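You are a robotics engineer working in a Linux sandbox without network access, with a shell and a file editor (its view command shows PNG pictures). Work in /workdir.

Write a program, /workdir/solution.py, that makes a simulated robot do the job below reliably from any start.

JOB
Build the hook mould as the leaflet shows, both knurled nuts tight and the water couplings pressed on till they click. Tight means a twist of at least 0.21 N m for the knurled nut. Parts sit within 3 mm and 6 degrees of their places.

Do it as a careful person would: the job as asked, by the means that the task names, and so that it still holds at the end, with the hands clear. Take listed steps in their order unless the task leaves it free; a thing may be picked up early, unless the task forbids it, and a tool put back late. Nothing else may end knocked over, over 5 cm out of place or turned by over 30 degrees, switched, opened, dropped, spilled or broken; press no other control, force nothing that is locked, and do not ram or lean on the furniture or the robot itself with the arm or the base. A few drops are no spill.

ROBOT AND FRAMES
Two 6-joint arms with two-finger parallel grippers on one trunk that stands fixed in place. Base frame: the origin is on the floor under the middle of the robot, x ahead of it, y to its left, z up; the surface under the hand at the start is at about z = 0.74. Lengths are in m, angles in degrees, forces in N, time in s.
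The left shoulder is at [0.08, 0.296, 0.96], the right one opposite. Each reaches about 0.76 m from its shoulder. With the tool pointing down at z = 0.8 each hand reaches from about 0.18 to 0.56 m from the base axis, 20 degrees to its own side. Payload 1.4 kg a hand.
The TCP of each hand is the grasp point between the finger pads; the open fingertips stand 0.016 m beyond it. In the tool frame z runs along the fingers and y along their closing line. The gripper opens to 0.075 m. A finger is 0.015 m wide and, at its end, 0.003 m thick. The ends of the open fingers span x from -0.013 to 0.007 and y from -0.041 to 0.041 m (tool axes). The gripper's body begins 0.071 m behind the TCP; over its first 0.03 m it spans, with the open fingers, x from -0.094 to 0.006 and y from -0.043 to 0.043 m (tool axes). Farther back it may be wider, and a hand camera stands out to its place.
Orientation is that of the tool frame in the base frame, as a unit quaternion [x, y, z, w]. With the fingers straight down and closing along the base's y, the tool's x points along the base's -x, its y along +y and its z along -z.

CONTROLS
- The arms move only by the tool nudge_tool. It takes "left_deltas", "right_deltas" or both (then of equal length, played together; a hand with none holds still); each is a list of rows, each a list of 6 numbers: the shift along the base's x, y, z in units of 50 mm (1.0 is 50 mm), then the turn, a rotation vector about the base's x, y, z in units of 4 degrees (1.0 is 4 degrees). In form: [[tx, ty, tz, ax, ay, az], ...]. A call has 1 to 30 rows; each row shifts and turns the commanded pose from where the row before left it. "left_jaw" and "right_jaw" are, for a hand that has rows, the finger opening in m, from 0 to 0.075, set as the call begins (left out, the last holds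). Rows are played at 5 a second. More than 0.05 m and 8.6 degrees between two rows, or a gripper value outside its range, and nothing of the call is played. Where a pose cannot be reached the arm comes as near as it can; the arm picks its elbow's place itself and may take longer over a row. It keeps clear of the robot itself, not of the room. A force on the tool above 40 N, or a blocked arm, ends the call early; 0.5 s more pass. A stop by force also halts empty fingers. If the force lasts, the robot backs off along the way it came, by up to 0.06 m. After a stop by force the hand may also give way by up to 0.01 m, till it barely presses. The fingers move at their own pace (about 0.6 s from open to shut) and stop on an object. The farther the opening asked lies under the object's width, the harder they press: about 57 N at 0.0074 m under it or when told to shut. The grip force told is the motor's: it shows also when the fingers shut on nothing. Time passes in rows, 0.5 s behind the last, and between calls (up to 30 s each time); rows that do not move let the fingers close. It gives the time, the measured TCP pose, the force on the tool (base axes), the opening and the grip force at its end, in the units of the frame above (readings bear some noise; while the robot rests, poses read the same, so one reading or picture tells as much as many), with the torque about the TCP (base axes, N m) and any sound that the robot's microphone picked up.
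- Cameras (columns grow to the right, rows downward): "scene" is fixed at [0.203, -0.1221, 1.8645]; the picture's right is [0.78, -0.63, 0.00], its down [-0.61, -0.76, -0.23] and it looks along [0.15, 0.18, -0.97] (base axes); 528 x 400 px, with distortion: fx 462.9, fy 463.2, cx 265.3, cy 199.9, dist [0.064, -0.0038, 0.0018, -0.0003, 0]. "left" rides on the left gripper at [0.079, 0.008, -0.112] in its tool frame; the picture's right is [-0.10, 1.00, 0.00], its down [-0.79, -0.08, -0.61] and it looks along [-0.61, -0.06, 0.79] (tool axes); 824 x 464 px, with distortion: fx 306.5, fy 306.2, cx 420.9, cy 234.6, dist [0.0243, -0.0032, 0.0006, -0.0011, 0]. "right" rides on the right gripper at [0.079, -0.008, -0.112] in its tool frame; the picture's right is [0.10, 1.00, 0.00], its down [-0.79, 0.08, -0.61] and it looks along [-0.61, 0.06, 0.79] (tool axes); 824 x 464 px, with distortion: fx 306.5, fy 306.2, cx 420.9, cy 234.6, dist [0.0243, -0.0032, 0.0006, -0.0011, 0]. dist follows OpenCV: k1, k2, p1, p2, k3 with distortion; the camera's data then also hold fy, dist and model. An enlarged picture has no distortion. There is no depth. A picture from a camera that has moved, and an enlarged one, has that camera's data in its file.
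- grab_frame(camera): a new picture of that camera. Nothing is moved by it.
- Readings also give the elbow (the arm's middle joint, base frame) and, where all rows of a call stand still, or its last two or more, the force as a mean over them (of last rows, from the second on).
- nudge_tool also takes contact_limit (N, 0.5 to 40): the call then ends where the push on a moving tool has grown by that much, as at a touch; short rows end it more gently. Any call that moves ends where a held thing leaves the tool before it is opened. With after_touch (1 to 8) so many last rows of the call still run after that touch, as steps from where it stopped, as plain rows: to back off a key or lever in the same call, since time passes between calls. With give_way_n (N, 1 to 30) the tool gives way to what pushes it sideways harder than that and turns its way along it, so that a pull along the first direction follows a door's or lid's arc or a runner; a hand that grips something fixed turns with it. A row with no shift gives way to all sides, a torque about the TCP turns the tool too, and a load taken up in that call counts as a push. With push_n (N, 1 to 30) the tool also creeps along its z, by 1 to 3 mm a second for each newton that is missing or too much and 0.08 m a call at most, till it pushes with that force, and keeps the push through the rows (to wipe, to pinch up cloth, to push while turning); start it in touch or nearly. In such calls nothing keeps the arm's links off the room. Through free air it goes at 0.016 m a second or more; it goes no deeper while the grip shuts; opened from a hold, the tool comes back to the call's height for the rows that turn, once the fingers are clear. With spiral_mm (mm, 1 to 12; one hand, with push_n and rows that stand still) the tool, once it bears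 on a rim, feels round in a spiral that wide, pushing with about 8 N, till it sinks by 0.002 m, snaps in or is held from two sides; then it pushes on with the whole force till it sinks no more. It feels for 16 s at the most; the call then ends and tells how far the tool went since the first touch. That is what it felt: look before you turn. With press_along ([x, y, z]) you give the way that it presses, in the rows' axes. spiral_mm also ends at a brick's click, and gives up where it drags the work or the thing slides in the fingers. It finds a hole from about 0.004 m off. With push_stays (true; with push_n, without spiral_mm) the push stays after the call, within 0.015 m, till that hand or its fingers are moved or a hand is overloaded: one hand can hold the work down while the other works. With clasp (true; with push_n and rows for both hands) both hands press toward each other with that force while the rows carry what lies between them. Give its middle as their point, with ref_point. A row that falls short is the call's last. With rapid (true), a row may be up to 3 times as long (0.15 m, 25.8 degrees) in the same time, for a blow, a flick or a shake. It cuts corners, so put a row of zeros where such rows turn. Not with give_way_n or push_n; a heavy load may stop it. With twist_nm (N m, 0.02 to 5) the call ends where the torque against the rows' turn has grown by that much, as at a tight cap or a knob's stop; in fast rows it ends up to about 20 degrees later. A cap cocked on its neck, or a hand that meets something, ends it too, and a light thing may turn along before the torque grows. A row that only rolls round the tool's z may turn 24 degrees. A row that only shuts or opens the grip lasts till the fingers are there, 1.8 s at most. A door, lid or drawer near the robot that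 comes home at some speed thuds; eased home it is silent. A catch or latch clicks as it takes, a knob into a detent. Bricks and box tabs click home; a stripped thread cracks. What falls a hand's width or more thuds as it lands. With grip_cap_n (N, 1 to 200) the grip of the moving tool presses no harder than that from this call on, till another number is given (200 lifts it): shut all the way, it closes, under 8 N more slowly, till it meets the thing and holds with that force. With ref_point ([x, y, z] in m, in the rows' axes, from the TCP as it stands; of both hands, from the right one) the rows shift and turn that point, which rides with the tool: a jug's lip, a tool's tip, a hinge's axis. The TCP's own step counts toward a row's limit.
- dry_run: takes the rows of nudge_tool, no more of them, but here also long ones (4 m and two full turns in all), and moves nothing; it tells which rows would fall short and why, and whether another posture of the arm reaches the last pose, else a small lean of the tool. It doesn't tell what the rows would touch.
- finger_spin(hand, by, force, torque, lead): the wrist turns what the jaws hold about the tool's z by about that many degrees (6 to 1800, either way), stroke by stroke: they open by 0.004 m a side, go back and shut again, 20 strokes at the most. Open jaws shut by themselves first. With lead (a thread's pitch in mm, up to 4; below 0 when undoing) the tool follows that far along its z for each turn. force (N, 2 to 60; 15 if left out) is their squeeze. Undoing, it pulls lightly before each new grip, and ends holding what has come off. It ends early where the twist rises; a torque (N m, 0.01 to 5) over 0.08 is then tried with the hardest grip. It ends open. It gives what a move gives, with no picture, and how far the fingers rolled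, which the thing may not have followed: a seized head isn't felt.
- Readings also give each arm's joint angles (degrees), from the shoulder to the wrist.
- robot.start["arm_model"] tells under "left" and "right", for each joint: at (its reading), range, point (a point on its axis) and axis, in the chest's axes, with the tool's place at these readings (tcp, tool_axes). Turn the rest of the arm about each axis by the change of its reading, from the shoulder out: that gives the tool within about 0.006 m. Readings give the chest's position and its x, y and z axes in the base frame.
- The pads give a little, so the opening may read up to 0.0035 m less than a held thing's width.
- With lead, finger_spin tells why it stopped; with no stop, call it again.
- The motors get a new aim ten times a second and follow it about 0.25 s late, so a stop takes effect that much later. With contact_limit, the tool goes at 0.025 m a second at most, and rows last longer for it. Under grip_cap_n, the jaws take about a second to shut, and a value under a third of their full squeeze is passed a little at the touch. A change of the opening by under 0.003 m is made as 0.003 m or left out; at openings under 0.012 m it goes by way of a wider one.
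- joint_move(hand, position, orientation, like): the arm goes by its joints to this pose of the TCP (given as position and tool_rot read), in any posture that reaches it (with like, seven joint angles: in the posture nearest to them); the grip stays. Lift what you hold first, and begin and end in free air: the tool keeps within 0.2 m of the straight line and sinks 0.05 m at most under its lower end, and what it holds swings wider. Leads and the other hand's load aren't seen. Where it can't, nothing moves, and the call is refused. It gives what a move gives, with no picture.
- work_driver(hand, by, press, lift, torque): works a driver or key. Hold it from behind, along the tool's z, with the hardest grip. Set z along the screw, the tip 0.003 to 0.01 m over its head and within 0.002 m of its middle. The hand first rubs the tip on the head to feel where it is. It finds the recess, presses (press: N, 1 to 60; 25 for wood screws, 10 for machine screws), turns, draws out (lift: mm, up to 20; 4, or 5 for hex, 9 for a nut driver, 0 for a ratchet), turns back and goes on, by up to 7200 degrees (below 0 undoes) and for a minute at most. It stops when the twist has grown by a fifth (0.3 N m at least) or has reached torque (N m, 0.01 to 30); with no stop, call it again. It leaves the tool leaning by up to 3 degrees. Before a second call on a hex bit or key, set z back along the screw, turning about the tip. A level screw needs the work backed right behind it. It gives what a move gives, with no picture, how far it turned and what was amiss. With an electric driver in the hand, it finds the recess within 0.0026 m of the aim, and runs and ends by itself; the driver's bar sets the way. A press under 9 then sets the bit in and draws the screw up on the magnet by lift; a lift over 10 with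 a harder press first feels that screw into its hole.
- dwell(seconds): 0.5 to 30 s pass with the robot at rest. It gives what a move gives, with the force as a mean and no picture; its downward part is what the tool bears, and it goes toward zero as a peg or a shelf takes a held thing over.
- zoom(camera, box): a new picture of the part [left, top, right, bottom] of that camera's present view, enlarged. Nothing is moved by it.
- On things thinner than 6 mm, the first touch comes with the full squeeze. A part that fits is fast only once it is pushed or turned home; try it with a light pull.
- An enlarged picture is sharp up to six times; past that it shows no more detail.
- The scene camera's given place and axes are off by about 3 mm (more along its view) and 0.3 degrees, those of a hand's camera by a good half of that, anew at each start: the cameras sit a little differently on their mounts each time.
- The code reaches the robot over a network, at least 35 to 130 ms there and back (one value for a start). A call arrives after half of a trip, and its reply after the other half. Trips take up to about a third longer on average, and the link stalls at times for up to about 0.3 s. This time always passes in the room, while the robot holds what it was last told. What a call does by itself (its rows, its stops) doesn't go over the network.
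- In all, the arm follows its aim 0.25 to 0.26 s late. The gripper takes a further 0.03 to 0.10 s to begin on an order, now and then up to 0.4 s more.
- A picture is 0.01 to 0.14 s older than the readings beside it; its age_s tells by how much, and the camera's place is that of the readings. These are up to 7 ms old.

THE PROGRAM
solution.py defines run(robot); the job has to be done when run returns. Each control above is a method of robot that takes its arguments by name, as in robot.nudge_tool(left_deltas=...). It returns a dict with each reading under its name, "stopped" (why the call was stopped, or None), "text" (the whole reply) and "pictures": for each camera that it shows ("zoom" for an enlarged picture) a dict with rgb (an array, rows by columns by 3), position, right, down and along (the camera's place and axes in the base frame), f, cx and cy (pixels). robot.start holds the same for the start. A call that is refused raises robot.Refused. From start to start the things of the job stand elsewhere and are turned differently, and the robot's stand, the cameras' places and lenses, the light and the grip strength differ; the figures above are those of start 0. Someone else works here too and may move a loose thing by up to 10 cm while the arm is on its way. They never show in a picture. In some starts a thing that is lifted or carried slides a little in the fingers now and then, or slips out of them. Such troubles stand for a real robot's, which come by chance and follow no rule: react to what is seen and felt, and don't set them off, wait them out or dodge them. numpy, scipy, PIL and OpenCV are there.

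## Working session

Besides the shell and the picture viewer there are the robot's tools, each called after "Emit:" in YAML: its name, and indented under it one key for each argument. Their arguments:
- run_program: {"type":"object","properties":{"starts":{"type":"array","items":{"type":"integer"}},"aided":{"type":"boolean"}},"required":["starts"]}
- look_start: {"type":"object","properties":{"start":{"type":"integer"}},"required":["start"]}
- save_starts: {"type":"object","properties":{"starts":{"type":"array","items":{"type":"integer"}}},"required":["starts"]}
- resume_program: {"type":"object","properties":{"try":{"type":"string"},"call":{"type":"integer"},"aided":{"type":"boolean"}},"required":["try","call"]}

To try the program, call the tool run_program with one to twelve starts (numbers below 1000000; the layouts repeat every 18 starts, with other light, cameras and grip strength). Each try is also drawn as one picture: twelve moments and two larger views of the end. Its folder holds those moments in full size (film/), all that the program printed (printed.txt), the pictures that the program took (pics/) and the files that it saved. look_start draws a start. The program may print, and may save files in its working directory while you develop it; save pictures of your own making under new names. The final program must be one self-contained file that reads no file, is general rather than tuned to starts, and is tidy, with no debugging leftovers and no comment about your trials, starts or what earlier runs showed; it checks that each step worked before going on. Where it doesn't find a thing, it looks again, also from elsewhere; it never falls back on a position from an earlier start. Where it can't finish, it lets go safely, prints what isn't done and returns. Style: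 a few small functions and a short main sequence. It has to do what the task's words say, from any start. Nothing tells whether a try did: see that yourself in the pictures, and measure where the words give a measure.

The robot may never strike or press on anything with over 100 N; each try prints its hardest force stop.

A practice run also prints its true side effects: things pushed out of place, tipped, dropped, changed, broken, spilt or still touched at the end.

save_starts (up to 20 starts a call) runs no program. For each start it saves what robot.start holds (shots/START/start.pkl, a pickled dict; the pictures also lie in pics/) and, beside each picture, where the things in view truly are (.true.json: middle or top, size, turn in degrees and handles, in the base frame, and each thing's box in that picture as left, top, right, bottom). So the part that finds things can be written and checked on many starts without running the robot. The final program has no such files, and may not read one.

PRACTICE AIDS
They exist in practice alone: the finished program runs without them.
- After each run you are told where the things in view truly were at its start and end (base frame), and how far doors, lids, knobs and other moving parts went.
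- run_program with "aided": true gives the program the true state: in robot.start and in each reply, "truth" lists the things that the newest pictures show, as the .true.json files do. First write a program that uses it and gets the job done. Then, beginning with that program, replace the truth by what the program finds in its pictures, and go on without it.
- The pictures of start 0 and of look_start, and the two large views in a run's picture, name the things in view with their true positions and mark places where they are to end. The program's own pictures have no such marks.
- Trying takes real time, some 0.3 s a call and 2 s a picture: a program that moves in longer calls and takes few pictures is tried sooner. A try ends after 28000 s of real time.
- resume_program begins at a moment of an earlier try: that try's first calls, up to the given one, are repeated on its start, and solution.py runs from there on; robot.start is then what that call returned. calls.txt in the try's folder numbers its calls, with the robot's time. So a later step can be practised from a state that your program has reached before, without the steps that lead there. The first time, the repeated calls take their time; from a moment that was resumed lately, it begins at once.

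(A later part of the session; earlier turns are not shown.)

```bash
cd /workdir && cat src/a_geometry.py src/b_parts.py src/c_arm.py
```

```text
import functools

import cv2
import numpy as np
from scipy.spatial import ConvexHull
from scipy.spatial.transform import Rotation

cv2.setNumThreads(1)

# ---------------------------------------------------------------- geometry

TABLE = 740.0
BARE, GREY, BRASS, RED, BLUE, UNSEEN = range(6)
RANDOM = np.random.default_rng(0)


def turn(axis, degrees):
    """Rotation matrix about a coordinate axis (0, 1, 2)."""
    c, s = np.cos(np.radians(degrees)), np.sin(np.radians(degrees))
    i, j = (axis + 1) % 3, (axis + 2) % 3
    R = np.zeros(c.shape + (3, 3))
    R[..., axis, axis], R[..., i, i], R[..., i, j], R[..., j, i], R[..., j, j] = 1, c, -s, s, c
    return R


def pose(p=(0, 0, 0), R=np.eye(3)):
    T = np.zeros(R.shape[:-2] + (4, 4))
    T[..., :3, :3], T[..., :3, 3], T[..., 3, 3] = R, p, 1
    return T


def flat(x, y, z, yaw=0.0):
    return pose((x, y, z), turn(2, yaw))


def inv(T):
    return pose(-T[:3, :3].T @ T[:3, 3], T[:3, :3].T)


def apply(T, points):
    """Points moved by one pose, or by each of many."""
    return np.asarray(points, float) @ T[..., :3, :3].swapaxes(-1, -2) + (T[:, None, :3, 3] if T.ndim > 2 else T[:3, 3])


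def from_twist(v):
    """Pose from a shift and a rotation vector in degrees."""
    return pose(v[:3], cv2.Rodrigues(np.radians(np.asarray(v[3:], float)))[0])


def to_twist(T):
    return np.r_[T[:3, 3], Rotation.from_matrix(T[:3, :3]).as_rotvec(degrees=True)]


def raised(T, height):
    return pose((0, 0, height)) @ T


def heading(T):
    return np.degrees(np.arctan2(T[1, 0], T[0, 0]))


def lean(T):
    return np.degrees(np.arccos(np.clip(T[2, 2], -1, 1)))


def norm(v):
    return np.sqrt(np.einsum("...i,...i", v, v))


def from_twists(twists):
    return pose(twists[:, :3], Rotation.from_rotvec(twists[:, 3:], degrees=True).as_matrix())


def some(count, limit):
    """Indices of at most `limit` items, evenly spread."""
    return np.linspace(0, count - 1, min(count, limit)).astype(int)


class Shape:
    """Convex solids (for hiding and collisions) and the edges that a camera can see."""

    FACES = 18

    def __init__(self, tint=GREY):
        self.tint, self.corners, self.rods, self.planes = tint, [], [], np.zeros((0, self.FACES, 4))
        self.points, self.steps, self.skin = np.zeros((3, 0, 3))
        self.tints = np.zeros(0, int)

    def solid(self, corners, tint=None):
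        hull = ConvexHull(corners)
        self.planes = np.r_[self.planes, [np.resize(np.unique(hull.equations.round(5), axis=0), (self.FACES, 4))]]
        weights = RANDOM.dirichlet((0.6, 0.6, 0.6), int(hull.area / 8 / len(hull.simplices)) + 5)
        skin = np.vstack([hull.points, *(weights @ hull.points[hull.simplices])])
        skin = skin[np.unique(np.floor(skin / max(3, hull.area ** 0.5 / 30)), axis=0, return_index=True)[1]]
        self.skin, self.tints = np.r_[self.skin, skin], np.r_[self.tints, [tint or self.tint] * len(skin)]
        self.corners.append(hull.points)
        self.colours = tuple(set(self.tints) - {UNSEEN})
        self.centres = np.array([(c.min(0) + c.max(0)) / 2 for c in self.corners])
        self.radii = np.array([norm(c - m).max() for c, m in zip(self.corners, self.centres)])
        self.low, self.high = np.vstack(self.corners).min(0), np.vstack(self.corners).max(0)
        return self

    def line(self, *path):
        for a, b in zip(np.array(path[:-1], float), np.array(path[1:], float)):
            n = int(np.ceil(norm(b - a) / (2.5 if norm(b - a) < 60 else 5)))
            self.points = np.r_[self.points, a + (np.arange(n)[:, None] + 0.5) / n * (b - a)]
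            self.steps = np.r_[self.steps, np.tile((b - a) / n, (n, 1))]
        return self

    def outline(self, corners, z):
        return self.line(*[(x, y, z) for x, y in corners + corners[:1]])

    def circle(self, x, y, r, z):
        a = np.linspace(0, 2 * np.pi, int(8 + 2 * r), endpoint=False)
        self.points = np.r_[self.points, np.c_[x + r * np.cos(a), y + r * np.sin(a), 0 * a + z]]
        self.steps = np.r_[self.steps, np.c_[-np.sin(a), np.cos(a), 0 * a] * r * a[1]]
        return self

    def block(self, x0, x1, y0, y1, z0, z1):
        return self.solid([(x, y, z) for x in (x0, x1) for y in (y0, y1) for z in (z0, z1)])

    def frame(self, length, width, z0, z1):
        corners = rectangle(0, length, width)
        for x, y in corners:
            self.line((x, y, z0), (x, y, z1))
        return self.outline(corners, z0).outline(corners, z1)

    def box(self, length, width, height, bevel=0.0):
        x, y = length / 2 - bevel, width / 2 - bevel
        return self.block(-x, x, -y, y, bevel, height - bevel).frame(2 * x, 2 * y, bevel, height - bevel)

    def rod(self, x, y, r, z0, z1, rims=(), tint=None):
        a = np.arange(16) * np.pi / 8
        self.solid([(x + r * c, y + r * s, z) for c, s in zip(np.cos(a), np.sin(a)) for z in (z0, z1)], tint)
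        self.rods += [(x, y, r, z) for z in np.arange(z0 + 1.25, z1, 2.5)]
        for z in rims:
            self.circle(x, y, r, z)
        return self

    def edges(self, eye):
        """Edge points and their steps along the edge, with the outlines of rods as seen from eye."""
        if not self.rods:
            return self.points, self.steps
        x, y, r, z = np.array(self.rods * 2).T
        side = np.repeat([1, -1], len(self.rods))
        away = np.maximum(np.hypot(eye[0] - x, eye[1] - y), r)
        a = np.arctan2(eye[1] - y, eye[0] - x) + side * np.arccos(r / away)
        outline = np.c_[x + r * np.cos(a), y + r * np.sin(a), z]
        return np.r_[self.points, outline], np.r_[self.steps, np.tile((0, 0, 2.5), (len(z), 1))]


def rectangle(x, length, width):
    return [(x + i * length / 2, j * width / 2) for i, j in ((-1, -1), (1, -1), (1, 1), (-1, 1))]


class Body:
    """Something with a pose that pictures can improve."""

    def __init__(self, kind, T, stance=np.eye(4), shape=None, perched=False):
        self.kind, self.pose, self.stance, self.shape = kind, T, stance, shape or SHAPES[kind]
        self.sigma, self.share, self.perched = 3.0, None, perched

    def footing(self):
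        """The frame under a body that rests in its stance: level on the table, unless it is perched on something."""
        T = self.pose @ inv(self.stance)
        return T if self.perched else flat(*T[:2, 3], TABLE, heading(T))

    def drop(self, eye):
        """Shift the body along the line of sight till it rests on its footing."""
        ray, height = self.pose[:3, 3] - eye, (self.pose @ inv(self.stance) - self.footing())[2, 3]
        self.pose = pose(-ray * height * ray[2] / (ray[2] ** 2 + 0.05 * ray @ ray)) @ self.pose
        self.pose = self.footing() @ self.stance


# ---------------------------------------------------------------- the parts (origin: middle of the underside)

POST, GUIDE, NIPPLE = 106, 49, 58
POCKETS = (-69, -29, 29, 69)
PINS = ((-63, 8.5), (-23, 8.5), (23, -8.5), (63, -8.5))
HOOK = [(-13.3, 16.9), (-3.4, 20.7), (6, 17), (7.7, 6.7), (2.5, 3.6), (0.4, 6.4), (3.5, 8.6), (2.4, 13.9), (-3.5, 16.3),
        (-9.8, 13.8), (-9.9, -3.9), (13, -9.5), (14.9, -12.5), (14.6, -16.5), (12, -19.3), (-12.5, -21.3), (-15.3, -19.2)]


def make_shapes():
    base, ejector, cover = Shape().box(262, 80, 16), Shape(RED).box(176, 50, 10), Shape().box(242, 56, 12)
    pocket = Shape().block(-121, 121, -28, 28, 0, 10).frame(242, 56, 0, 16)
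    spacer = Shape().box(30, 56, 30).circle(0, 0, 6.6, 30)
    runner = Shape().box(14, 48, 16, 0.45)
    for k in (-1, 1):
        base.rod(k * POST, 0, 6, 16, 83, [16]).rod(k * POST, 0, 5.2, 83, 96.5).circle(k * POST, 0, 4, 98)
        base.rod(k * GUIDE, 0, 4, 16, 40, [16]).circle(k * GUIDE, 0, 2.2, 44).rod(k * POST, k * 19, 2.5, 16, 22)
        spacer.circle(0, k * 19, 3.1, 30)
        ejector.circle(k * GUIDE, 0, 4.5, 10)
        pocket.block(-121, 121, k * 24.5, k * 28, 10, 16).circle(k * POST, 0, 6.6, 16)
        for x0, x1 in ((7.5, 10.5), (47.5, 50.5), (87.5, 121)):
            pocket.block(k * x0, k * x1, -28, 28, 10, 16)
        runner.line((-7, 2 * k, 16), (7, 2 * k, 16))
        cover.circle(k * POST, 0, 6.6, 12).rod(k * NIPPLE, 0, 3.6, 12, 20, [12], BRASS).circle(k * NIPPLE, 0, 2, 22)
    for x, y in PINS:
        ejector.rod(x, y, 2, 10, 53, tint=UNSEEN)
        pocket.circle(x, y, 2.6, 10)
    for x in (0, *POCKETS):
        pocket.outline(rectangle(x, 37 if x else 15, 49), 16).outline(rectangle(x, 37 if x else 15, 49), 10)
    insert = Shape(BRASS).box(36, 48, 16, 0.35).circle(-6.1, -8.4, 2.55, 16).outline(HOOK, 16.1)
    return {
        "base": base, "pocket plate": pocket, "cover plate": cover.circle(0, 0, 6.6, 12), "ejector plate": ejector,
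        "spacer": spacer, "insert": insert.outline([(-9.3, -12.5), (9.4, -13.1), (9.4, -15.6), (-9.3, -15.3)], 16.1),
        "wooden block": Shape(BRASS).box(40, 40, 20).circle(0, 0, 7, 20),
        "ring": Shape().rod(0, 0, 23, 0, 10, [0, 10]).circle(0, 0, 11.7, 10),
        "runner bar": runner,
        "coupling": Shape(BLUE).rod(0, 0, 9, 0, 16.2, [0, 16.2]).circle(0, 0, 4.2, 0)
        .rod(0, 0, 8.5, 16.2, 17.4, tint=BRASS).rod(0, 0, 4.1, 20, 33.7, tint=BRASS).circle(0, 0, 3.6, 33.7),
        "nut": Shape(BRASS).rod(0, 0, 14.9, 3.5, 14, [3.5, 14]).rod(0, 0, 10, 0, 3.5).circle(0, 0, 5.2, 14),
        "bush": Shape().rod(0, 0, 11, 11.5, 28, [11.5, 28]).rod(0, 0, 5.8, 0, 11.5, [0.3]).circle(0, 0, 9.3, 29.7),
        "spring": Shape(BLUE).rod(0, 0, 7.8, 1.2, 18.8, [1.2, 18.8]).circle(0, 0, 5.5, 18.8),
    }


@functools.lru_cache(maxsize=None)
def hand_shape(gap):
    """The gripper with its camera and wrist, in the tool frame."""
    hand = Shape().block(-94, 8, -45, 45, -105, -70).block(-85, 5, -38, 38, -210, -105).block(5, 94, -22, 22, -140, -116)
    sections = ((16, -5, 3), (-9, -31, 7.5), (-54, -90, 26))
    for k in (-1, 1):
        for piece in (sections[:2], sections[1:]):
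            hand.solid([(x, k * (gap / 2 + y), z) for z, back, width in piece for x in (back, 7) for y in (0, width)])
        hand.block(-94, 8, k * gap / 2, k * (gap / 2 + 28), -75, -54)
    return hand


def finger_outline(gap):
    """The fingers' outlines as their own camera sees them."""
    fingers = Shape().block(0, 1, 0, 1, -201, -200)
    for k in (-1, 1):
        for path in (((7.5, 2.15, 12.1), (7.5, 6.55, -12.9), (7.5, 18.6, -41.9)), ((7.5, -0.2, 13.2), (7.5, 1.8, 13.2)),
                     ((-10.8, 0, 10.1), (-25.4, 0, -10.9), (-38.6, 0, -31.9))):
            fingers.line(*[(x, k * (gap / 2 + y), z) for x, y, z in path])
    return fingers


SHAPES, MOTOR = make_shapes(), Shape().rod(0, 0, 32, 35, 99)
COUNTS = dict.fromkeys(SHAPES, 1) | {"spacer": 2, "spring": 2, "insert": 4, "nut": 2, "coupling": 2}
TURNS = dict.fromkeys(SHAPES, 180) | dict.fromkeys(("ring", "nut", "bush", "spring", "coupling"), 0) | {"insert": 360}
WAISTS = {"spacer": 15, "insert": 8, "runner bar": 8, "spring": 9.5, "nut": 8.7, "bush": 19.7, "ring": 5, "coupling": 11}
UPRIGHT = np.eye(4)


def stances(kind):
    """The ways in which a thing can rest on the table; the usual one comes first."""
    if kind not in WAISTS:
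        return [UPRIGHT]
    rolls = {"spacer": [(0, 90), (1, 90)], "spring": [(1, 90)], "coupling": [(1, 90)], "ring": [(1, 90)],
             "runner bar": [(1, 90), (1, 180), (0, 90)], "insert": [(1, 180), (1, 90), (1, -90), (0, 90), (0, -90)]}
    turned = [pose(R=turn(*roll)) @ pose((0, 0, -WAISTS[kind])) for roll in rolls.get(kind, [(1, 90), (1, 180)])]
    turned = [raised(T, -apply(T, np.vstack(SHAPES[kind].corners))[:, 2].min()) for T in turned]
    return turned + [UPRIGHT] if kind == "coupling" else [UPRIGHT] + turned


STANCES = {kind: stances(kind) for kind in SHAPES}
# ---------------------------------------------------------------- arms

LINKS = ((0, 0, 0), (20, 0, 0), (0, 0, 264), (0, 0, 252.2), (0, 0, 74), (0, 0, 0))
AXES = (2, 1, 1, 1, 0, 2)
BENT = np.array([0, 0, -13.76, 13.76, 0, 0])
LOW, HIGH = np.array([[-148, -88, 26, -88, -88, -118], [148, 118, 175, 88, 88, 118]])
STIFFNESS = np.radians([80, 80, 80, 8, 7, 7])
TCP, PAD = pose((44, 0, 166.3)), pose((1, 0, 10))
DOWN, LEANS = pose(R=turn(1, 180)), pose(R=turn(1, sorted(range(-45, 46), key=abs)))
HAND_POINTS = np.array([c for corners in hand_shape(60).corners for c in corners if c[2] < -50 or c[2] > 0])
MOUNTS = {"left": (79, 7.75, -112, -28.41, -31.36, 91.78), "right": (79, -7.75, -112, -30.56, -27.74, 81.13)}


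class Trouble(Exception):
    """A step did not go as planned."""


def chain(q, errors=None):
    """The frames from the shoulder to the TCP, each followed by a small error twist."""
    errors = [np.eye(4)] * 8 if errors is None else from_twists(errors)
    frames = [errors[0]]
    for link, axis, angle, error in zip(LINKS, AXES, (q + BENT).T, errors[1:]):
        frames.append(frames[-1] @ pose(link, turn(axis, angle)) @ error)
    return frames + [frames[-1] @ TCP @ errors[7]]


def solve(T):
    """Joint angles for TCP poses relative to the shoulder; out of reach gives a straight elbow."""
    R = T[..., :3, :3]
    x, y, z = np.moveaxis(T[..., :3, 3] - R @ TCP[:3, 3], -1, 0)
    swing = np.arctan2(y, x)
    c, s = np.cos(swing)[..., None], np.sin(swing)[..., None]
    out, side = c * R[..., 0, :] + s * R[..., 1, :], c * R[..., 1, :] - s * R[..., 0, :]
    pitch = np.arctan2(out[..., 2], R[..., 2, 2]) % (2 * np.pi)
    r, h = np.hypot(x, y) - 20 - 74 * np.sin(pitch), z - 74 * np.cos(pitch)
    bend = np.arccos(np.clip((r * r + h * h - 264 ** 2 - 252.2 ** 2) / (2 * 264 * 252.2), -1, 1))
    lift = np.arctan2(r, h) - np.arctan2(252.2 * np.sin(bend), 264 + 252.2 * np.cos(bend))
    wrist = pitch - lift - bend, -np.arcsin(side[..., 2].clip(-1, 1)), np.arctan2(side[..., 0], side[..., 1])
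    return np.degrees(np.stack((swing, lift, bend, *wrist), -1)) - BENT


def margin(q):
    """The degrees left to the nearest joint limit; those of a nearly straight elbow count less."""
    return np.minimum(np.minimum(q - LOW, HIGH - q).min(-1), (q[..., 2] - LOW[2]) * (q[..., 2] + 10) / 100)


def leverage(q, point):
    """The joint torques (N m) for each unit of force at a point of the tool, and of torque (base axes)."""
    frames = chain(q)
    point = apply(frames[-1], point)
    return np.array([np.r_[np.cross(F[:3, i], point - F[:3, 3]) / 1000, F[:3, i]] for F, i in zip(frames[1:], AXES)])


class Kinematics:
    """Where the hand truly is for given joint readings; a Kalman filter learns the arm's errors."""

    def __init__(self, side):
        self.shoulder = pose((60, 300 * side, 960))
        sizes = np.tile([1.5, 1.5, 1.5, 0.1, 0.1, 0.1], (9, 1))
        sizes[0, :2], sizes[7], sizes[8] = 20, (1.5, 1.5, 1.5, 0.5, 0.7, 0.5), 0.7
        self.offsets = [6 * (j + 1) + 3 + axis for j, axis in enumerate(AXES)]
        sizes.flat[self.offsets] = 2.5
        self.errors, self.doubt, self.last = np.zeros(54), np.diag(sizes.ravel() ** 2), np.zeros(6)

    @staticmethod
    def loads(q):
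        """How much the hand's weight bends each joint."""
        return -3.3 * leverage(q, (-44, 0, -116))[:, 2]

    def frames(self, q):
        return [self.shoulder @ F for F in chain(q + self.errors[48:] * self.loads(q), self.errors[:48].reshape(8, 6))]

    def tool(self, q):
        return self.frames(q)[-1]

    def ends(self):
        """The errors at the shoulder and at the tool."""
        return self.shoulder @ from_twist(self.errors[:6]), from_twist(self.errors[42:48])

    def roughly(self, T):
        """Joint readings for one or many tool poses, good to a degree."""
        stand, tool = self.ends()
        return solve(inv(stand) @ T @ inv(tool)) - self.errors[self.offsets]

    def joints(self, T):
        """Joint readings for a tool pose. Where that is out of reach, the tool leans about its fingertips."""
        (stand, tool), q = self.ends(), self.roughly(T).clip(LOW, HIGH)
        for _ in range(3):
            pivot = pose(apply(T, PAD[:3, 3]), turn(2, q[0]))
            rest = inv(self.tool(q)) @ stand @ chain(q + self.errors[self.offsets])[-1] @ tool
            options = self.roughly(pivot @ LEANS @ (inv(pivot) @ T @ rest))
            q = options[np.abs(options - options.clip(LOW, HIGH))[:, 1:4].max(1).argmin()].clip(LOW, HIGH)
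        return q

    def motor(self, q):
        """The pose of the motor that stands out from the wrist."""
        return self.ends()[0] @ chain(q + self.errors[self.offsets])[5] @ pose(R=turn(1, -90))

    def room(self, q, points=HAND_POINTS):
        """How far points of the hand keep from the robot's own stand and shoulder."""
        points = apply(self.shoulder @ chain(q)[-1], points)
        stand = np.max((points * (1, 0, 1) + np.abs(points) * (0, 1, 0)) - (168, 455, 894), -1)
        return np.minimum(stand, norm(points[..., :2] - self.shoulder[:2, 3]) - 96).min(-1)

    def blind(self, q):
        """May the stand hide from the camera what lies before the fingers?"""
        return self.room(q, np.linspace((79, 0, -112), (20, 0, 10), 6)) < 15

    def slope(self, q):
        frames = self.frames(q)
        H = np.hstack([carry_twist(inv(F) @ frames[-1]) for F in frames])
        return np.c_[H, H[:, self.offsets] * self.loads(q)]

    def loosen(self, degrees):
        self.doubt[self.offsets, self.offsets] += np.square(degrees)

    def expect(self, q):
        """The covariance of the tool's pose; play in the gears adds to it whenever the joints have moved."""
        motion, self.last = np.abs(q - self.last), q
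        self.loosen(np.sqrt(np.minimum(motion, 0.06) ** 2 + 1e-4 * motion + 1e-4))
        H = self.slope(q)
        return H @ self.doubt @ H.T

    def learn(self, q, T, covariance):
        """Take in a tool pose and its covariance that were fitted with this filter's own as a prior."""
        H = self.slope(q)
        prior = H @ self.doubt @ H.T
        gain = self.doubt @ H.T @ np.linalg.inv(prior)
        for _ in range(3):
            self.errors += gain @ to_twist(inv(self.tool(q)) @ T)
        self.doubt -= gain @ (prior - covariance) @ gain.T


class Arm:
    def __init__(self, robot, name):
        self.robot, self.name, self.side = robot, name, 1 if name == "left" else -1
        self.model, self.mount = Kinematics(self.side), from_twist(MOUNTS[name])
        self.held, self.grip, self.heard = None, None, ""
        self.note(robot.start)
        self.aim, self.eye_at_rest = self.q, self.eye(robot.start["pictures"][name])
        self.find_mount(View(robot.start["pictures"][name], self))

    def find_mount(self, view):
        """Correct the camera's place on the hand by where it sees the fingers."""
        fingers = Body("fingers", view.hand.pose, shape=finger_outline(self.gap))
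        fit([view], [fingers], [Hint(fingers, (2, 2, 2, 0.1, 0.1, 0.1), fingers.pose)], reaches=(8, 5, 3, 2))
        self.mount = inv(fingers.pose) @ view.camera

    def feel(self, view):
        """Find by sight how the held part lies in the fingers; it may have slid."""
        body, hand, found = self.held, view.hand, []
        length = np.abs(apply(self.grip, np.vstack(body.shape.corners))[:, 0]).max()
        slide = np.array([1, 0.3, 1, 0.4, 1.5 * min(1, 60 / length), 0.4 + (self.gap < 25) * (body.shape.high[0] > 50)])
        for spread in (0.5, 4):
            body.pose = hand.pose @ self.grip
            if spread > 1:
                body.pose = align(view, [body], [hand], hand.pose @ PAD, np.diag(spread * slide) ** 2) @ body.pose
            hint = Hint(body, spread * slide, hand.pose @ self.grip, axes=inv(self.grip) @ PAD)
            share = fit([view], [body], [hint], [hand], (5, 3, 2)).share[body]
            found.append((share - len(found) * (0.09 + 0.012 * np.sum(hint.rows()[0] ** 2)), body.pose))
            if found[0][0] > self.fit_share - 0.06:
                break
        share, T = max(found, key=lambda f: f[0])
        if share > 0.4:
            NOTE("   feel", self.fit_share, [round(f[0], 2) for f in found], to_twist(inv(hand.pose @ PAD) @ T @ inv(self.grip) @ PAD))  #D
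            self.grip, self.fit_share = inv(hand.pose) @ T, max(share, self.fit_share - 0.02)
        body.pose = hand.pose @ self.grip

    def note(self, reply):
        R = Rotation.from_quat(reply[self.name + "_tool_rot"]).as_matrix()
        self.q = solve(inv(self.model.shoulder) @ pose(np.multiply(reply[self.name + "_position"], 1000), R))
        self.gap, self.reply = 1000 * reply[self.name + "_finger_gap"], reply
        self.heard += str(reply.get("heard") or "")

    @property
    def pose(self):
        return self.model.tool(self.q)

    def hand(self):
        return Body("hand", self.pose, shape=hand_shape(round(self.gap)))

    def look(self):
        """A picture, taken once the arm has stopped swinging."""
        for _ in range(5):
            picture = self.robot.grab_frame(camera=self.name)["pictures"][self.name]
            if norm(self.eye(picture) - self.eye_at_rest) < 2.2:
                break
            NOTE("   swinging", self.eye(picture) - self.eye_at_rest)  #D
            self.play([], rest=1)
        return View(picture, self)

    def eye(self, picture):
        """How far the camera was, when it took the picture, from where the last readings put it."""
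        return np.multiply(picture["position"], 1000) - apply(self.model.shoulder @ chain(self.q)[-1], MOUNTS[self.name][:3])

    def play(self, path, step=40, jaw=None, rest=0, **options):
        """Move the aim through joint waypoints, in rows of at most `step` mm."""
        poses, path = [chain(self.aim)[-1]], [q.clip(LOW, HIGH) for q in path]
        for a, b in zip([self.aim, *path], path):
            n = int(np.ceil(max(np.abs(b - a) @ (9, 9, 8, 4.5, 3.5, 1) / step / 3, 1)))
            while True:
                leg = list(chain(np.linspace(a, b, n + 1))[-1])
                size = max(max(norm(r[:3]) * 50 / step, norm(r[3:]) * 4 / min(8.4, step / 3)) for r in rows_between(leg))
                if size <= 1:
                    break
                n = max(n + 1, int(n * size))
            poses += leg[1:]
        rows = rows_between(poses + poses[-1:] * rest)
        if jaw is not None:
            options[self.name + "_jaw"] = float(np.clip(jaw, 0, 75)) / 1000
        short = False
        for i in range(0, len(rows), 30):
            try:
                self.note(self.robot.nudge_tool(**{self.name + "_deltas": rows[i:i + 30]}, **options))
                stopped, short = self.reply["stopped"], short or "short by" in self.reply["text"]
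            except self.robot.Refused as refusal:
                stopped = str(refusal)
            if stopped:
                self.aim = self.q
                raise Trouble(stopped)
        self.aim = self.q if short else [self.aim, *path][-1]
        CALL(self)  #D

    def jaw(self, gap, force=200):
        self.play([], jaw=gap, rest=4, grip_cap_n=force)


def rows_between(poses):
    return [[*(b[:3, 3] - a[:3, 3]) / 50, *to_twist(b @ inv(a))[3:] / 4] for a, b in zip(poses, poses[1:])]
```

```bash
cd /workdir && cat src/d_fit.py src/e_find.py
```

```text
# ---------------------------------------------------------------- fitting shapes to pictures

class View:
    """A picture from an arm's camera, with the hand as a body whose pose can be fitted."""

    def __init__(self, picture, arm):
        self.arm, self.q, self.hand, self.rgb = arm, arm.q, arm.hand(), picture["rgb"]
        self.f = np.array([picture["f"], picture.get("fy", picture["f"])])
        self.centre = np.array([picture["cx"], picture["cy"]])
        self.dist = picture.get("dist", np.zeros(5))
        self.size = np.array(self.rgb.shape[1::-1])
        smooth = cv2.GaussianBlur(self.rgb.astype(np.float32), (0, 0), 0.7)
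        self.gx, self.gy = (cv2.Sobel(smooth, -1, i, 1 - i, scale=1 / 8) for i in (1, 0))
        self.tints = tints_of(smooth)

    @property
    def camera(self):
        return self.hand.pose @ self.arm.mount

    def project(self, points):
        p = apply(inv(self.camera), points)
        x, y = (np.where(p[..., 2] > 20, p[..., i] / np.maximum(p[..., 2], 20), 2.0).clip(-2, 2) for i in (0, 1))
        k1, k2, p1, p2, _ = self.dist
        r2 = x * x + y * y
        s = 1 + r2 * (k1 + k2 * r2) + 2 * (p1 * y + p2 * x)
        return np.stack((x * s + p2 * r2, y * s + p1 * r2), -1) * self.f + self.centre

    def inside(self, uv, border=3):
        return np.all((uv > border) & (uv < self.size - 1 - border), axis=-1)

    def directions(self, blur):
        """The picture's edge directions, as vectors of twice their angle."""
        xx, yy, xy = (np.einsum("ijk,ijk->ij", a, b) for a, b in ((self.gx,) * 2, (self.gy,) * 2, (self.gx, self.gy)))
        return cv2.GaussianBlur(np.dstack((yy - xx, -2 * xy)) / (xx + yy + 80)[..., None], (0, 0), blur)


def tints_of(rgb):
    """Sort the pixels into the blue of the bare table and the colours of the parts. The grey gripper shows the cast."""
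    r, g, b = np.moveaxis(rgb / (rgb.sum(2, keepdims=True) + 20), 2, 0)
    table = np.median((b - r)[-70:, 340:500]) + 0.115
    blueness = b - r - np.median(np.r_[table, (b - r)[np.abs(b - r - table) < 0.05]])
    tests = r - g > 0.2, blueness < -0.19, (blueness < -0.066) | (g > b), blueness > 0.1
    return np.select(tests, (RED, BRASS, GREY, BLUE), BARE).astype(np.uint8)


def sample(image, uv):
    return cv2.remap(image, uv.astype(np.float32), None, cv2.INTER_LINEAR)


class Solids:
    """All convex solids of some bodies, in the base frame."""

    def __init__(self, bodies):
        self.centres = np.vstack([apply(b.pose, b.shape.centres) for b in bodies])
        self.radii = np.concatenate([b.shape.radii for b in bodies])
        self.planes = np.vstack([b.shape.planes @ inv(b.pose) for b in bodies])

    def hide(self, eye, points):
        """Which points cannot be seen from eye?"""
        rays, centres = points - eye, self.centres - eye
        along = (rays / norm(rays)[:, None]) @ centres.T
        near = (np.sum(centres ** 2, 1) - along ** 2 < self.radii ** 2) & (along - self.radii < norm(rays)[:, None])
        i, j = np.nonzero(near)
        height = (self.planes @ np.r_[eye, 1] + 0.25)[j]
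        rate = np.einsum("nkd,nd->nk", self.planes[j, :, :3], rays[i]) + 1e-9
        enter = np.where(rate < 0, -height / rate, 0).max(1, initial=0)
        leave = np.where(rate > 0, -height / rate, 1).min(1, initial=1)
        return np.bincount(i[(enter > 0) & (enter < leave)], minlength=len(points)) > 0

    def distance(self, points, limit=30.0):
        """A lower bound of each point's distance from the solids (below zero: inside), up to limit."""
        i, j = np.nonzero(norm(points[:, None] - self.centres) < self.radii + limit)
        out = np.full(len(points), limit)
        np.minimum.at(out, i, (np.einsum("nkd,nd->nk", self.planes[j, :, :3], points[i]) + self.planes[j, :, 3]).max(1))
        return out


class Edges:
    """The edges of some bodies that a view should show, and what the picture has across them."""

    def __init__(self, view, bodies, solids):
        self.view, self.bodies = view, bodies
        eye = view.camera[:3, 3]
        local = [b.shape.edges(apply(inv(b.pose), eye)) for b in bodies]
        points = np.vstack([apply(b.pose, p) for b, (p, _) in zip(bodies, local)])
        steps = np.vstack([s @ b.pose[:3, :3].T for b, (_, s) in zip(bodies, local)])
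        uv = view.project(points)
        keep = np.flatnonzero(view.inside(uv))
        keep = keep[~solids.hide(eye, points[keep])]
        self.owner = np.repeat(np.arange(len(bodies)), [len(p) for p, _ in local])[keep]
        self.local, self.uv = np.vstack([p for p, _ in local])[keep], uv[keep]
        self.points, self.steps = points[keep], steps[keep]
        along = (view.project(points[keep] + 0.1 * steps[keep]) - self.uv) * 10
        self.weight = np.minimum(norm(along) / 5, 1)
        self.normal = along[:, ::-1] * (1, -1) / (norm(along)[:, None] + 1e-9)

    def search(self, reach):
        """Keep the strongest steps of colour within reach (pixels) of each edge point."""
        offsets = np.arange(-reach - 1, reach + 2.0)
        uv = self.uv[:, None] + self.normal[:, None] * offsets[:, None]
        gx, gy = sample(self.view.gx, uv), sample(self.view.gy, uv)
        nx, ny = self.normal[:, 0, None, None], self.normal[:, 1, None, None]
        across, along = norm(gx * nx + gy * ny), norm(gx * ny - gy * nx)
        a, b, c = across[:, :-2], across[:, 1:-1], across[:, 2:]
        peak = (b > a) & (b >= c) & (b > 1.6 * along[:, 1:-1]) & self.view.inside(uv[:, 1:-1], 1)
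        strength = peak * b * b / (b * b + 30) * np.minimum(0.4 + b / 50, 1.3)
        place = offsets[1:-1] + 0.5 * (a - c) / np.minimum(a - 2 * b + c, -1e-6) * peak
        best = np.argsort(-strength, axis=1)[:, :4]
        self.strength, self.place = (np.take_along_axis(v, best, 1) for v in (strength, place))
        return self

    def match(self, spread):
        """The points in the base frame, how far each is from its picture edge, and how sure that is."""
        poses = np.array([b.pose for b in self.bodies])[self.owner]
        points = np.einsum("nij,nj->ni", poses[:, :3, :3], self.local) + poses[:, :3, 3]
        gaps = self.place - np.sum((self.view.project(points) - self.uv) * self.normal, 1)[:, None]
        w = self.strength * np.exp(-0.5 * (gaps / spread) ** 2)
        return points, np.sum(w * gaps, 1) / (w.sum(1) + 1e-9), w.sum(1) / (w.sum(1) + 0.15)

    def slope(self, points):
        """Pixels across the edge for each mm that a point moves."""
        R = self.view.camera[:3, :3]
        p = apply(inv(self.view.camera), points)
        depth = np.maximum(p[:, 2:], 20)
        g = np.c_[self.normal, -np.sum(self.normal * p[:, :2], 1, keepdims=True) / depth]
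        return g * self.view.f[0] / depth @ R.T


def twist_slope(T, points, slope):
    """Turn slopes per mm of point motion into slopes per twist of the frame T."""
    return np.c_[slope @ T[:3, :3], np.radians(np.cross(points - T[:3, 3], slope) @ T[:3, :3])]


class Hint:
    """Expect a body at pose T (relative to an anchor, if given), with sigmas or a covariance in `axes`."""

    def __init__(self, body, doubt, T, anchor=None, axes=np.eye(4)):
        self.body, self.pose, self.anchor, self.axes = body, T, anchor, axes
        self.weight = np.linalg.inv(np.linalg.cholesky(doubt) if np.ndim(doubt) == 2 else np.diag(doubt))

    def rows(self):
        expected = (self.anchor.pose @ self.pose if self.anchor else self.pose) @ self.axes
        slopes = {self.body: self.weight @ carry_twist(self.axes)}
        if self.anchor:
            slopes[self.anchor] = -self.weight @ carry_twist(self.pose @ self.axes)
        return -self.weight @ to_twist(inv(expected) @ self.body.pose @ self.axes), slopes


def carry_twist(T):
    """The matrix that gives, for a twist of a frame, the twist of the frame T that is fixed in it."""
    R = T[:3, :3].T
    return np.block([[R, R @ np.radians(np.cross(np.eye(3), T[:3, 3])).T], [np.zeros((3, 3)), R]])


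def fit(views, bodies, hints, others=(), reaches=(8, 4, 2)):
    """Move the hinted bodies and cameras until the bodies' edges lie on the pictures' edges.

    `others` only hide things. Returns, for each body, the share of its visible edge points that
    have a picture edge on them and the number of those points, and for each hinted one its covariance.
    """
    free = {b: slice(6 * i, 6 * i + 6) for i, b in enumerate(dict.fromkeys(h.body for h in hints))}
    information = np.eye(6 * len(free))
    for reach in reaches:
        solids = Solids([*bodies, *others])
        found = [e.search(reach) for e in (Edges(v, bodies, solids) for v in views) if len(e.uv)]
        for spread in np.geomspace(0.6 * reach, max(0.25 * reach, 0.7), 4) if free else ():
            rows = [edge_rows(e, spread, free) for e in found] + [hint_rows(h, free) for h in hints]
            J, r = np.vstack([j for j, _ in rows]), np.concatenate([r for _, r in rows])
            information = J.T @ J
            step = np.linalg.solve(information, J.T @ r)
            for body, columns in free.items():
                body.pose = body.pose @ from_twist(step[columns])
    hit, seen = np.zeros((2, len(bodies)))
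    for e in found:
        hit += np.bincount(e.owner, e.weight * e.match(0.8)[2], len(bodies))
        seen += np.bincount(e.owner, e.weight, len(bodies))
    covariance = np.linalg.inv(information)
    return Fit(dict(zip(bodies, hit / (seen + 1e-6))), dict(zip(bodies, seen)),
               {b: covariance[c, c] for b, c in free.items()})


class Fit:
    def __init__(self, share, seen, covariance):
        self.share, self.seen, self.covariance = share, seen, covariance
        self.overall = sum(share[b] * seen[b] for b in share) / (sum(seen.values()) + 12)


def edge_rows(edges, spread, free):
    points, gaps, sure = edges.match(spread)
    slope, J = edges.slope(points), np.zeros((len(gaps), 6 * len(free)))
    if edges.view.hand in free:
        J[:, free[edges.view.hand]] = -twist_slope(edges.view.hand.pose, points, slope)
    for i, body in enumerate(edges.bodies):
        if body in free:
            own = edges.owner == i
            J[own, free[body]] += twist_slope(body.pose, points[own], slope[own])
    w = np.sqrt(edges.weight * sure) / (1.3 * spread)
    return J * w[:, None], gaps * w


def hint_rows(hint, free):
    r, slopes = hint.rows()
    J = np.zeros((6, 6 * len(free)))
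    for body, slope in slopes.items():
        if body in free:
            J[:, free[body]] = slope
    return J, r


# ---------------------------------------------------------------- finding things

GRID = np.stack(np.meshgrid(np.arange(140, 820, 5), np.arange(-640, 640, 5), TABLE), -1)[:, :, 0]


def cells(points):
    """The columns and rows of GRID at which points lie."""
    return (points[..., :2] - GRID[0, 0, :2]) / 5


def heights(points):
    """For each cell of GRID, how high above the table the points reach there."""
    found = np.zeros(GRID.shape[:2], np.float32)
    column, row = cells(points).round().clip(0, np.array(found.shape[::-1]) - 1).astype(int).T
    np.maximum.at(found, (row, column), np.maximum(points[:, 2] - TABLE, 0.1))
    return found


def freedom(body, sigma):
    """How far a body may be off, in the axes of its footing, if its place is known to sigma."""
    spin = 30 * sigma / body.shape.high[0] ** 0.9
    return np.array([sigma, sigma, 0.15, 0.15, 0.15, spin]) + body.perched * np.array([0, 0, sigma, sigma, min(spin, sigma), 0])


def resting(body, sigma, eye=None):
    """Expect a body to rest within sigma of where it is; its size says little on its distance from eye."""
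    doubt = np.diag(freedom(body, sigma)) ** 2
    if eye is not None and not body.perched:
        ray = apply(inv(body.footing()), eye) * 0.15 / body.shape.high[1]
        doubt[:3, :3] += np.outer(ray, ray)
    return Hint(body, doubt, body.footing() @ body.stance, axes=inv(body.stance))


def agreement(view, directions, poses, points, steps):
    """How well some edges lie on the picture's edges, for each of many poses."""
    uv = view.project(apply(poses, points))
    x, y = np.moveaxis(view.project(apply(poses, points + 0.2 * steps)) - uv, -1, 0)
    found = sample(directions, uv)
    return np.mean((found[..., 0] * (x * x - y * y) + found[..., 1] * 2 * x * y) / (x * x + y * y + 0.01), 1)


def align(view, bodies, others, frame, covariance):
    """The shift of some bodies, within a wide doubt in the frame's axes, that best lays them on the picture."""
    edges = Edges(view, bodies, Solids([*bodies, *others]))
    pick, twists = some(len(edges.uv), 300), np.zeros((30, 6))
    points, steps = apply(inv(frame), edges.points[pick]), edges.steps[pick] @ frame[:3, :3]
    for blur, scale in ((6, 1.3), (4, 0.6), (3, 0.3), (2, 0.15), (1.2, 0.07)) if len(pick) else ():
        twists = np.repeat(twists, 30, 0) + scale * RANDOM.multivariate_normal(np.zeros(6), covariance, 900)
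        score = agreement(view, view.directions(blur), frame @ from_twists(twists), points, steps)
        twists = twists[np.argsort(-score)[:30]]
    return frame @ from_twist(twists[0]) @ inv(frame)


def unexplained(view, bodies):
    """The picture's tints, without its border and what known bodies account for."""
    tints = view.tints.copy()
    tints[[0, -1]] = tints[:, [0, -1]] = UNSEEN
    for own in {b.shape.colours for b in bodies}:
        covered = np.zeros_like(tints)
        for points in [apply(b.pose, corners) for b in bodies if b.shape.colours == own for corners in b.shape.corners]:
            if apply(inv(view.camera), points)[:, 2].min() > 20:
                outline = cv2.convexHull(view.project(points).round().astype(np.int32))
                cv2.polylines(cv2.fillConvexPoly(covered, outline, 1), [outline], True, 1, 3)
        tints[(covered > 0) & np.isin(tints, (BARE, GREY, *own))] = UNSEEN
    return tints


def tints_at(view, tints, points):
    u, v = np.moveaxis(view.project(points).round().clip(0, view.size - 1).astype(int), -1, 0)
    return tints[v, u]


def open_table(view):
    """Which cells of GRID are not part of something big that is no table, like the floor or the leaflet."""
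    foreign = np.uint8(tints_at(view, view.tints, GRID) != BARE)
    return cv2.dilate(cv2.erode(foreign, np.ones((21, 21))), np.ones((23, 23))) == 0


def likeness(view, tints, shape, stance, poses, count):
    """For each footing: the share of the shape that shows its tints, and of its surroundings that is table."""
    skin = apply(stance, shape.skin)
    mirrors = (shape.tints == GREY) & (skin[:, 2] < np.percentile(skin[:, 2], 65) - 0.1)
    pick = np.flatnonzero((shape.tints != UNSEEN) & ~mirrors)
    pick = pick[some(len(pick), count)]
    middle, half = (skin.max(0) + skin.min(0)) / 2, np.ptp(skin, axis=0) / 2
    inner = middle + (skin[pick] - middle) * np.maximum(1 - 2 / half, 0.7)
    a = np.linspace(0, 2 * np.pi, count // 2, endpoint=False)
    around = (middle + (half + 9) * (1.3 * np.c_[np.cos(a), np.sin(a), 0 * a]).clip(-1, 1)) * (1, 1, 0)
    on, off = (tints_at(view, tints, apply(poses, p)) for p in (inner, around))
    alike = 0.5 * (on == shape.tints[pick]) + 0.5 * np.isin(on, shape.tints[pick]) + 0.4 * (on == UNSEEN)
    return np.mean(alike, 1), np.mean((off == BARE) + 0.5 * (off == UNSEEN), 1)


def footings(places):
    """Poses from rows of a position and three angles."""
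    return pose(places[:, :3], Rotation.from_euler("xyz", places[:, 3:], degrees=True).as_matrix())


def perch(places, skin, relief):
    """Those places on the table where a skin meets the relief, lifted and tipped till it rests there."""
    under = skin[skin[:, 2] < np.ptp(skin[:, 2]) / 6]
    under = under[some(len(under), 80)]
    lift = sample(relief, cells(apply(footings(places), under))) - under[:, 2]
    places, lift = places[lift.max(1) > 3], lift[lift.max(1) > 3]
    steps = np.array([(a, b) for a in (0, -1, 1) for b in (0, -1, 1)])
    for size in (0.27, 0.18, 0.09, 0.045, 0.02):
        step = size * steps[np.argmin([(lift - under[:, :2] @ s).max(1) for s in size * steps], 0)]
        lift -= step @ under[:, :2].T
        places[:, 3:5] += np.degrees(step[:, ::-1]) * (1, -1)
    places[:, 2] += lift.max(1)
    return places


def candidates(view, tints, kind, stance, around=None, relief=None):
    """The few places on the table, or on a relief, where a thing of this kind would best explain the picture."""
    shape, above, perched = SHAPES[kind], 1e3 * stance[2, :3], relief is not None
    near = norm(GRID - view.camera[:3, 3]) < 1.9 * (view.camera[2, 3] - TABLE)
    if around is not None:
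        near = norm(GRID[..., :2] - around[:2]) < 25
    skin = apply(stance, shape.skin)
    tops = GRID + np.multiply.outer(np.percentile(skin[:, 2], 65) + (relief if perched else 0), (0, 0, 1))
    alike = np.isin(tints_at(view, tints, tops), shape.colours)
    seeds = GRID[near & (cv2.dilate(np.uint8(alike), np.ones((5, 5))) > 0 if perched else alike & open_table(view))]
    period = TURNS[kind] if lean(stance) < 1 else 360
    places = np.repeat(np.c_[seeds, 0 * seeds][some(len(seeds), 1000)], 12 if period else 1, 0)
    places[:, 5] = RANDOM.uniform(0, period, len(places))
    if perched and len(places):
        places = perch(places, skin, relief)
    points, steps = shape.edges(above)
    pick = np.flatnonzero(~Solids([Body(kind, np.eye(4))]).hide(above, points))
    pick = pick[some(len(pick), 80)]
    points, steps = apply(stance, points[pick]), steps[pick] @ stance[:3, :3].T
    wander = np.array([4, 4, 3 * perched, 3 * perched, 2 * perched, min(300 / shape.high[0], 15, period)])
    for blur, keep, scale in ((0, 60, 1), (2.5, 30, 0.5), (1.5, 12, 0.25), (1.0, 4, 0)):
        if not len(places):
            return []
        poses = footings(places)
        colour, bare = likeness(view, tints, shape, stance, poses, 48 if blur else 24)
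        score = colour + 0.7 * bare + (blur and 1.5 * blur * agreement(view, view.directions(blur), poses, points, steps))
        best = distinct(places, np.where((colour > 0.4) & (bare > 0.3), score, -1), 3 * wander * max(scale, 0.5), keep)
        places = np.repeat(best, 25 if scale else 1, 0)
        places += scale * wander * RANDOM.normal(size=places.shape)
    poses = footings(places)
    reversed_too = np.r_[poses, poses[:2 * (period == 360)] @ flat(0, 0, 0, 180)]
    return [Body(kind, T @ stance, stance, perched=perched) for T in reversed_too]


def beneath(view, kind, T):
    """The best guess for a part that went straight down from the pose T, as it does on a post or in a pocket."""
    poses = np.array([raised(T, -depth) for depth in np.arange(0, max(T[2, 3] - TABLE - 12, 1), 1.5)])
    body = Body(kind, poses[len(poses) // 2])
    edges = Edges(view, [body], Solids([body]))
    if lean(T) > 20 or len(edges.uv) < 20:
        return []
    score = agreement(view, view.directions(2), poses, edges.local, edges.steps @ T[:3, :3])
    return [Body(kind, poses[score.argmax()], UPRIGHT, perched=True)]


def distinct(places, score, apart, count):
    """The best places, no two of them alike."""
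    chosen = []
    while len(chosen) < count and score.max() > 0:
        chosen.append(places[score.argmax()])
        score = np.where(np.all(np.abs(places - chosen[-1]) <= apart, 1), -1, score)
    return np.reshape(chosen, (-1, 6))


def barbed(view, tints, body):
    """Is there brass right next to a blue part? That tells a coupling from a spring."""
    disc = np.array([(x, y, 0) for x in range(-20, 21) for y in range(-20, 21) if x * x + y * y < 400])
    found = tints_at(view, tints, apply(body.pose, (0, 0, 9)) + disc @ view.camera[:3, :3].T)
    return np.sum(found == BRASS) > 0.08 * np.sum(found == BLUE)


def evidence(view, bodies, others):
    """How far the picture bears out the edges that some bodies should show."""
    result = fit([view], bodies, [], others, (2,))
    return sum((result.share[b] - 0.45) * result.seen[b] for b in bodies)


def merit(view, tints, body, known, lenience=0.0):
    """Fit a guessed body to the picture. Gives how well it explains it, or 0 if that is not good enough."""
    result = fit([view], [body], [resting(body, 3)], known, reaches=(4, 2))
    body.share, seen = result.share[body], result.seen[body]
    (colour,), (bare,) = likeness(view, tints, body.shape, body.stance, body.footing()[None], 100)
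    FOUND(view, body.kind, body.share, seen, colour, bare, body)  #D
    if body.shape.tint == BLUE:
        good = body.share > 0.42 - lenience / 2 and barbed(view, tints, body) == (body.kind == "coupling")
    else:
        good = body.share > (0.48 if body.kind == "bush" else 0.55) - lenience + 0.5 * max(0.7 - bare, 0) * (not body.perched)
        if lenience and body.share > 0.68:  # glare can hide the colour of a thing, but not its edges
            colour = max(colour, 0.6)
    good = good and seen > 0.08 * (1 + body.perched) * len(body.shape.points)
    if good and body.perched:
        near = [b for b in known if b.kind != "hand"]
        others = [b for b in known if b not in near]
        good = evidence(view, [body, *near], others) > evidence(view, near, others) + (0.12 - lenience) * seen
        colour = max(colour, 0.65 * (colour > 0.37 and body.shape.tint == GREY))
    return (body.share + colour - 0.9) * seen ** 0.5 * (1 - 0.08 * body.perched) if good and colour > 0.6 - lenience else 0


def find_base(view):
    """The base in a picture from an arm that is not yet calibrated: (merit, hand's pose seen from the base)."""
    start, prior, found = view.hand.pose, view.arm.model.expect(view.q), [(0, None)]
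    for base in candidates(view, unexplained(view, [view.hand]), "base", np.eye(4)):
        swing = carry_twist(inv(base.pose) @ start) * (5, 5, 6, 2.5, 2.5, 1.5)
        view.hand.pose = inv(align(view, [base], [view.hand], start, swing @ swing.T)) @ start
        result = fit([view], [base], [Hint(view.hand, prior, start), resting(base, 20)], [view.hand], reaches=(5, 3, 2))
        found.append(((result.share[base] - 0.5) * result.seen[base], inv(base.pose) @ view.hand.pose))
        view.hand.pose = start
    return max(found, key=lambda f: f[0])
```

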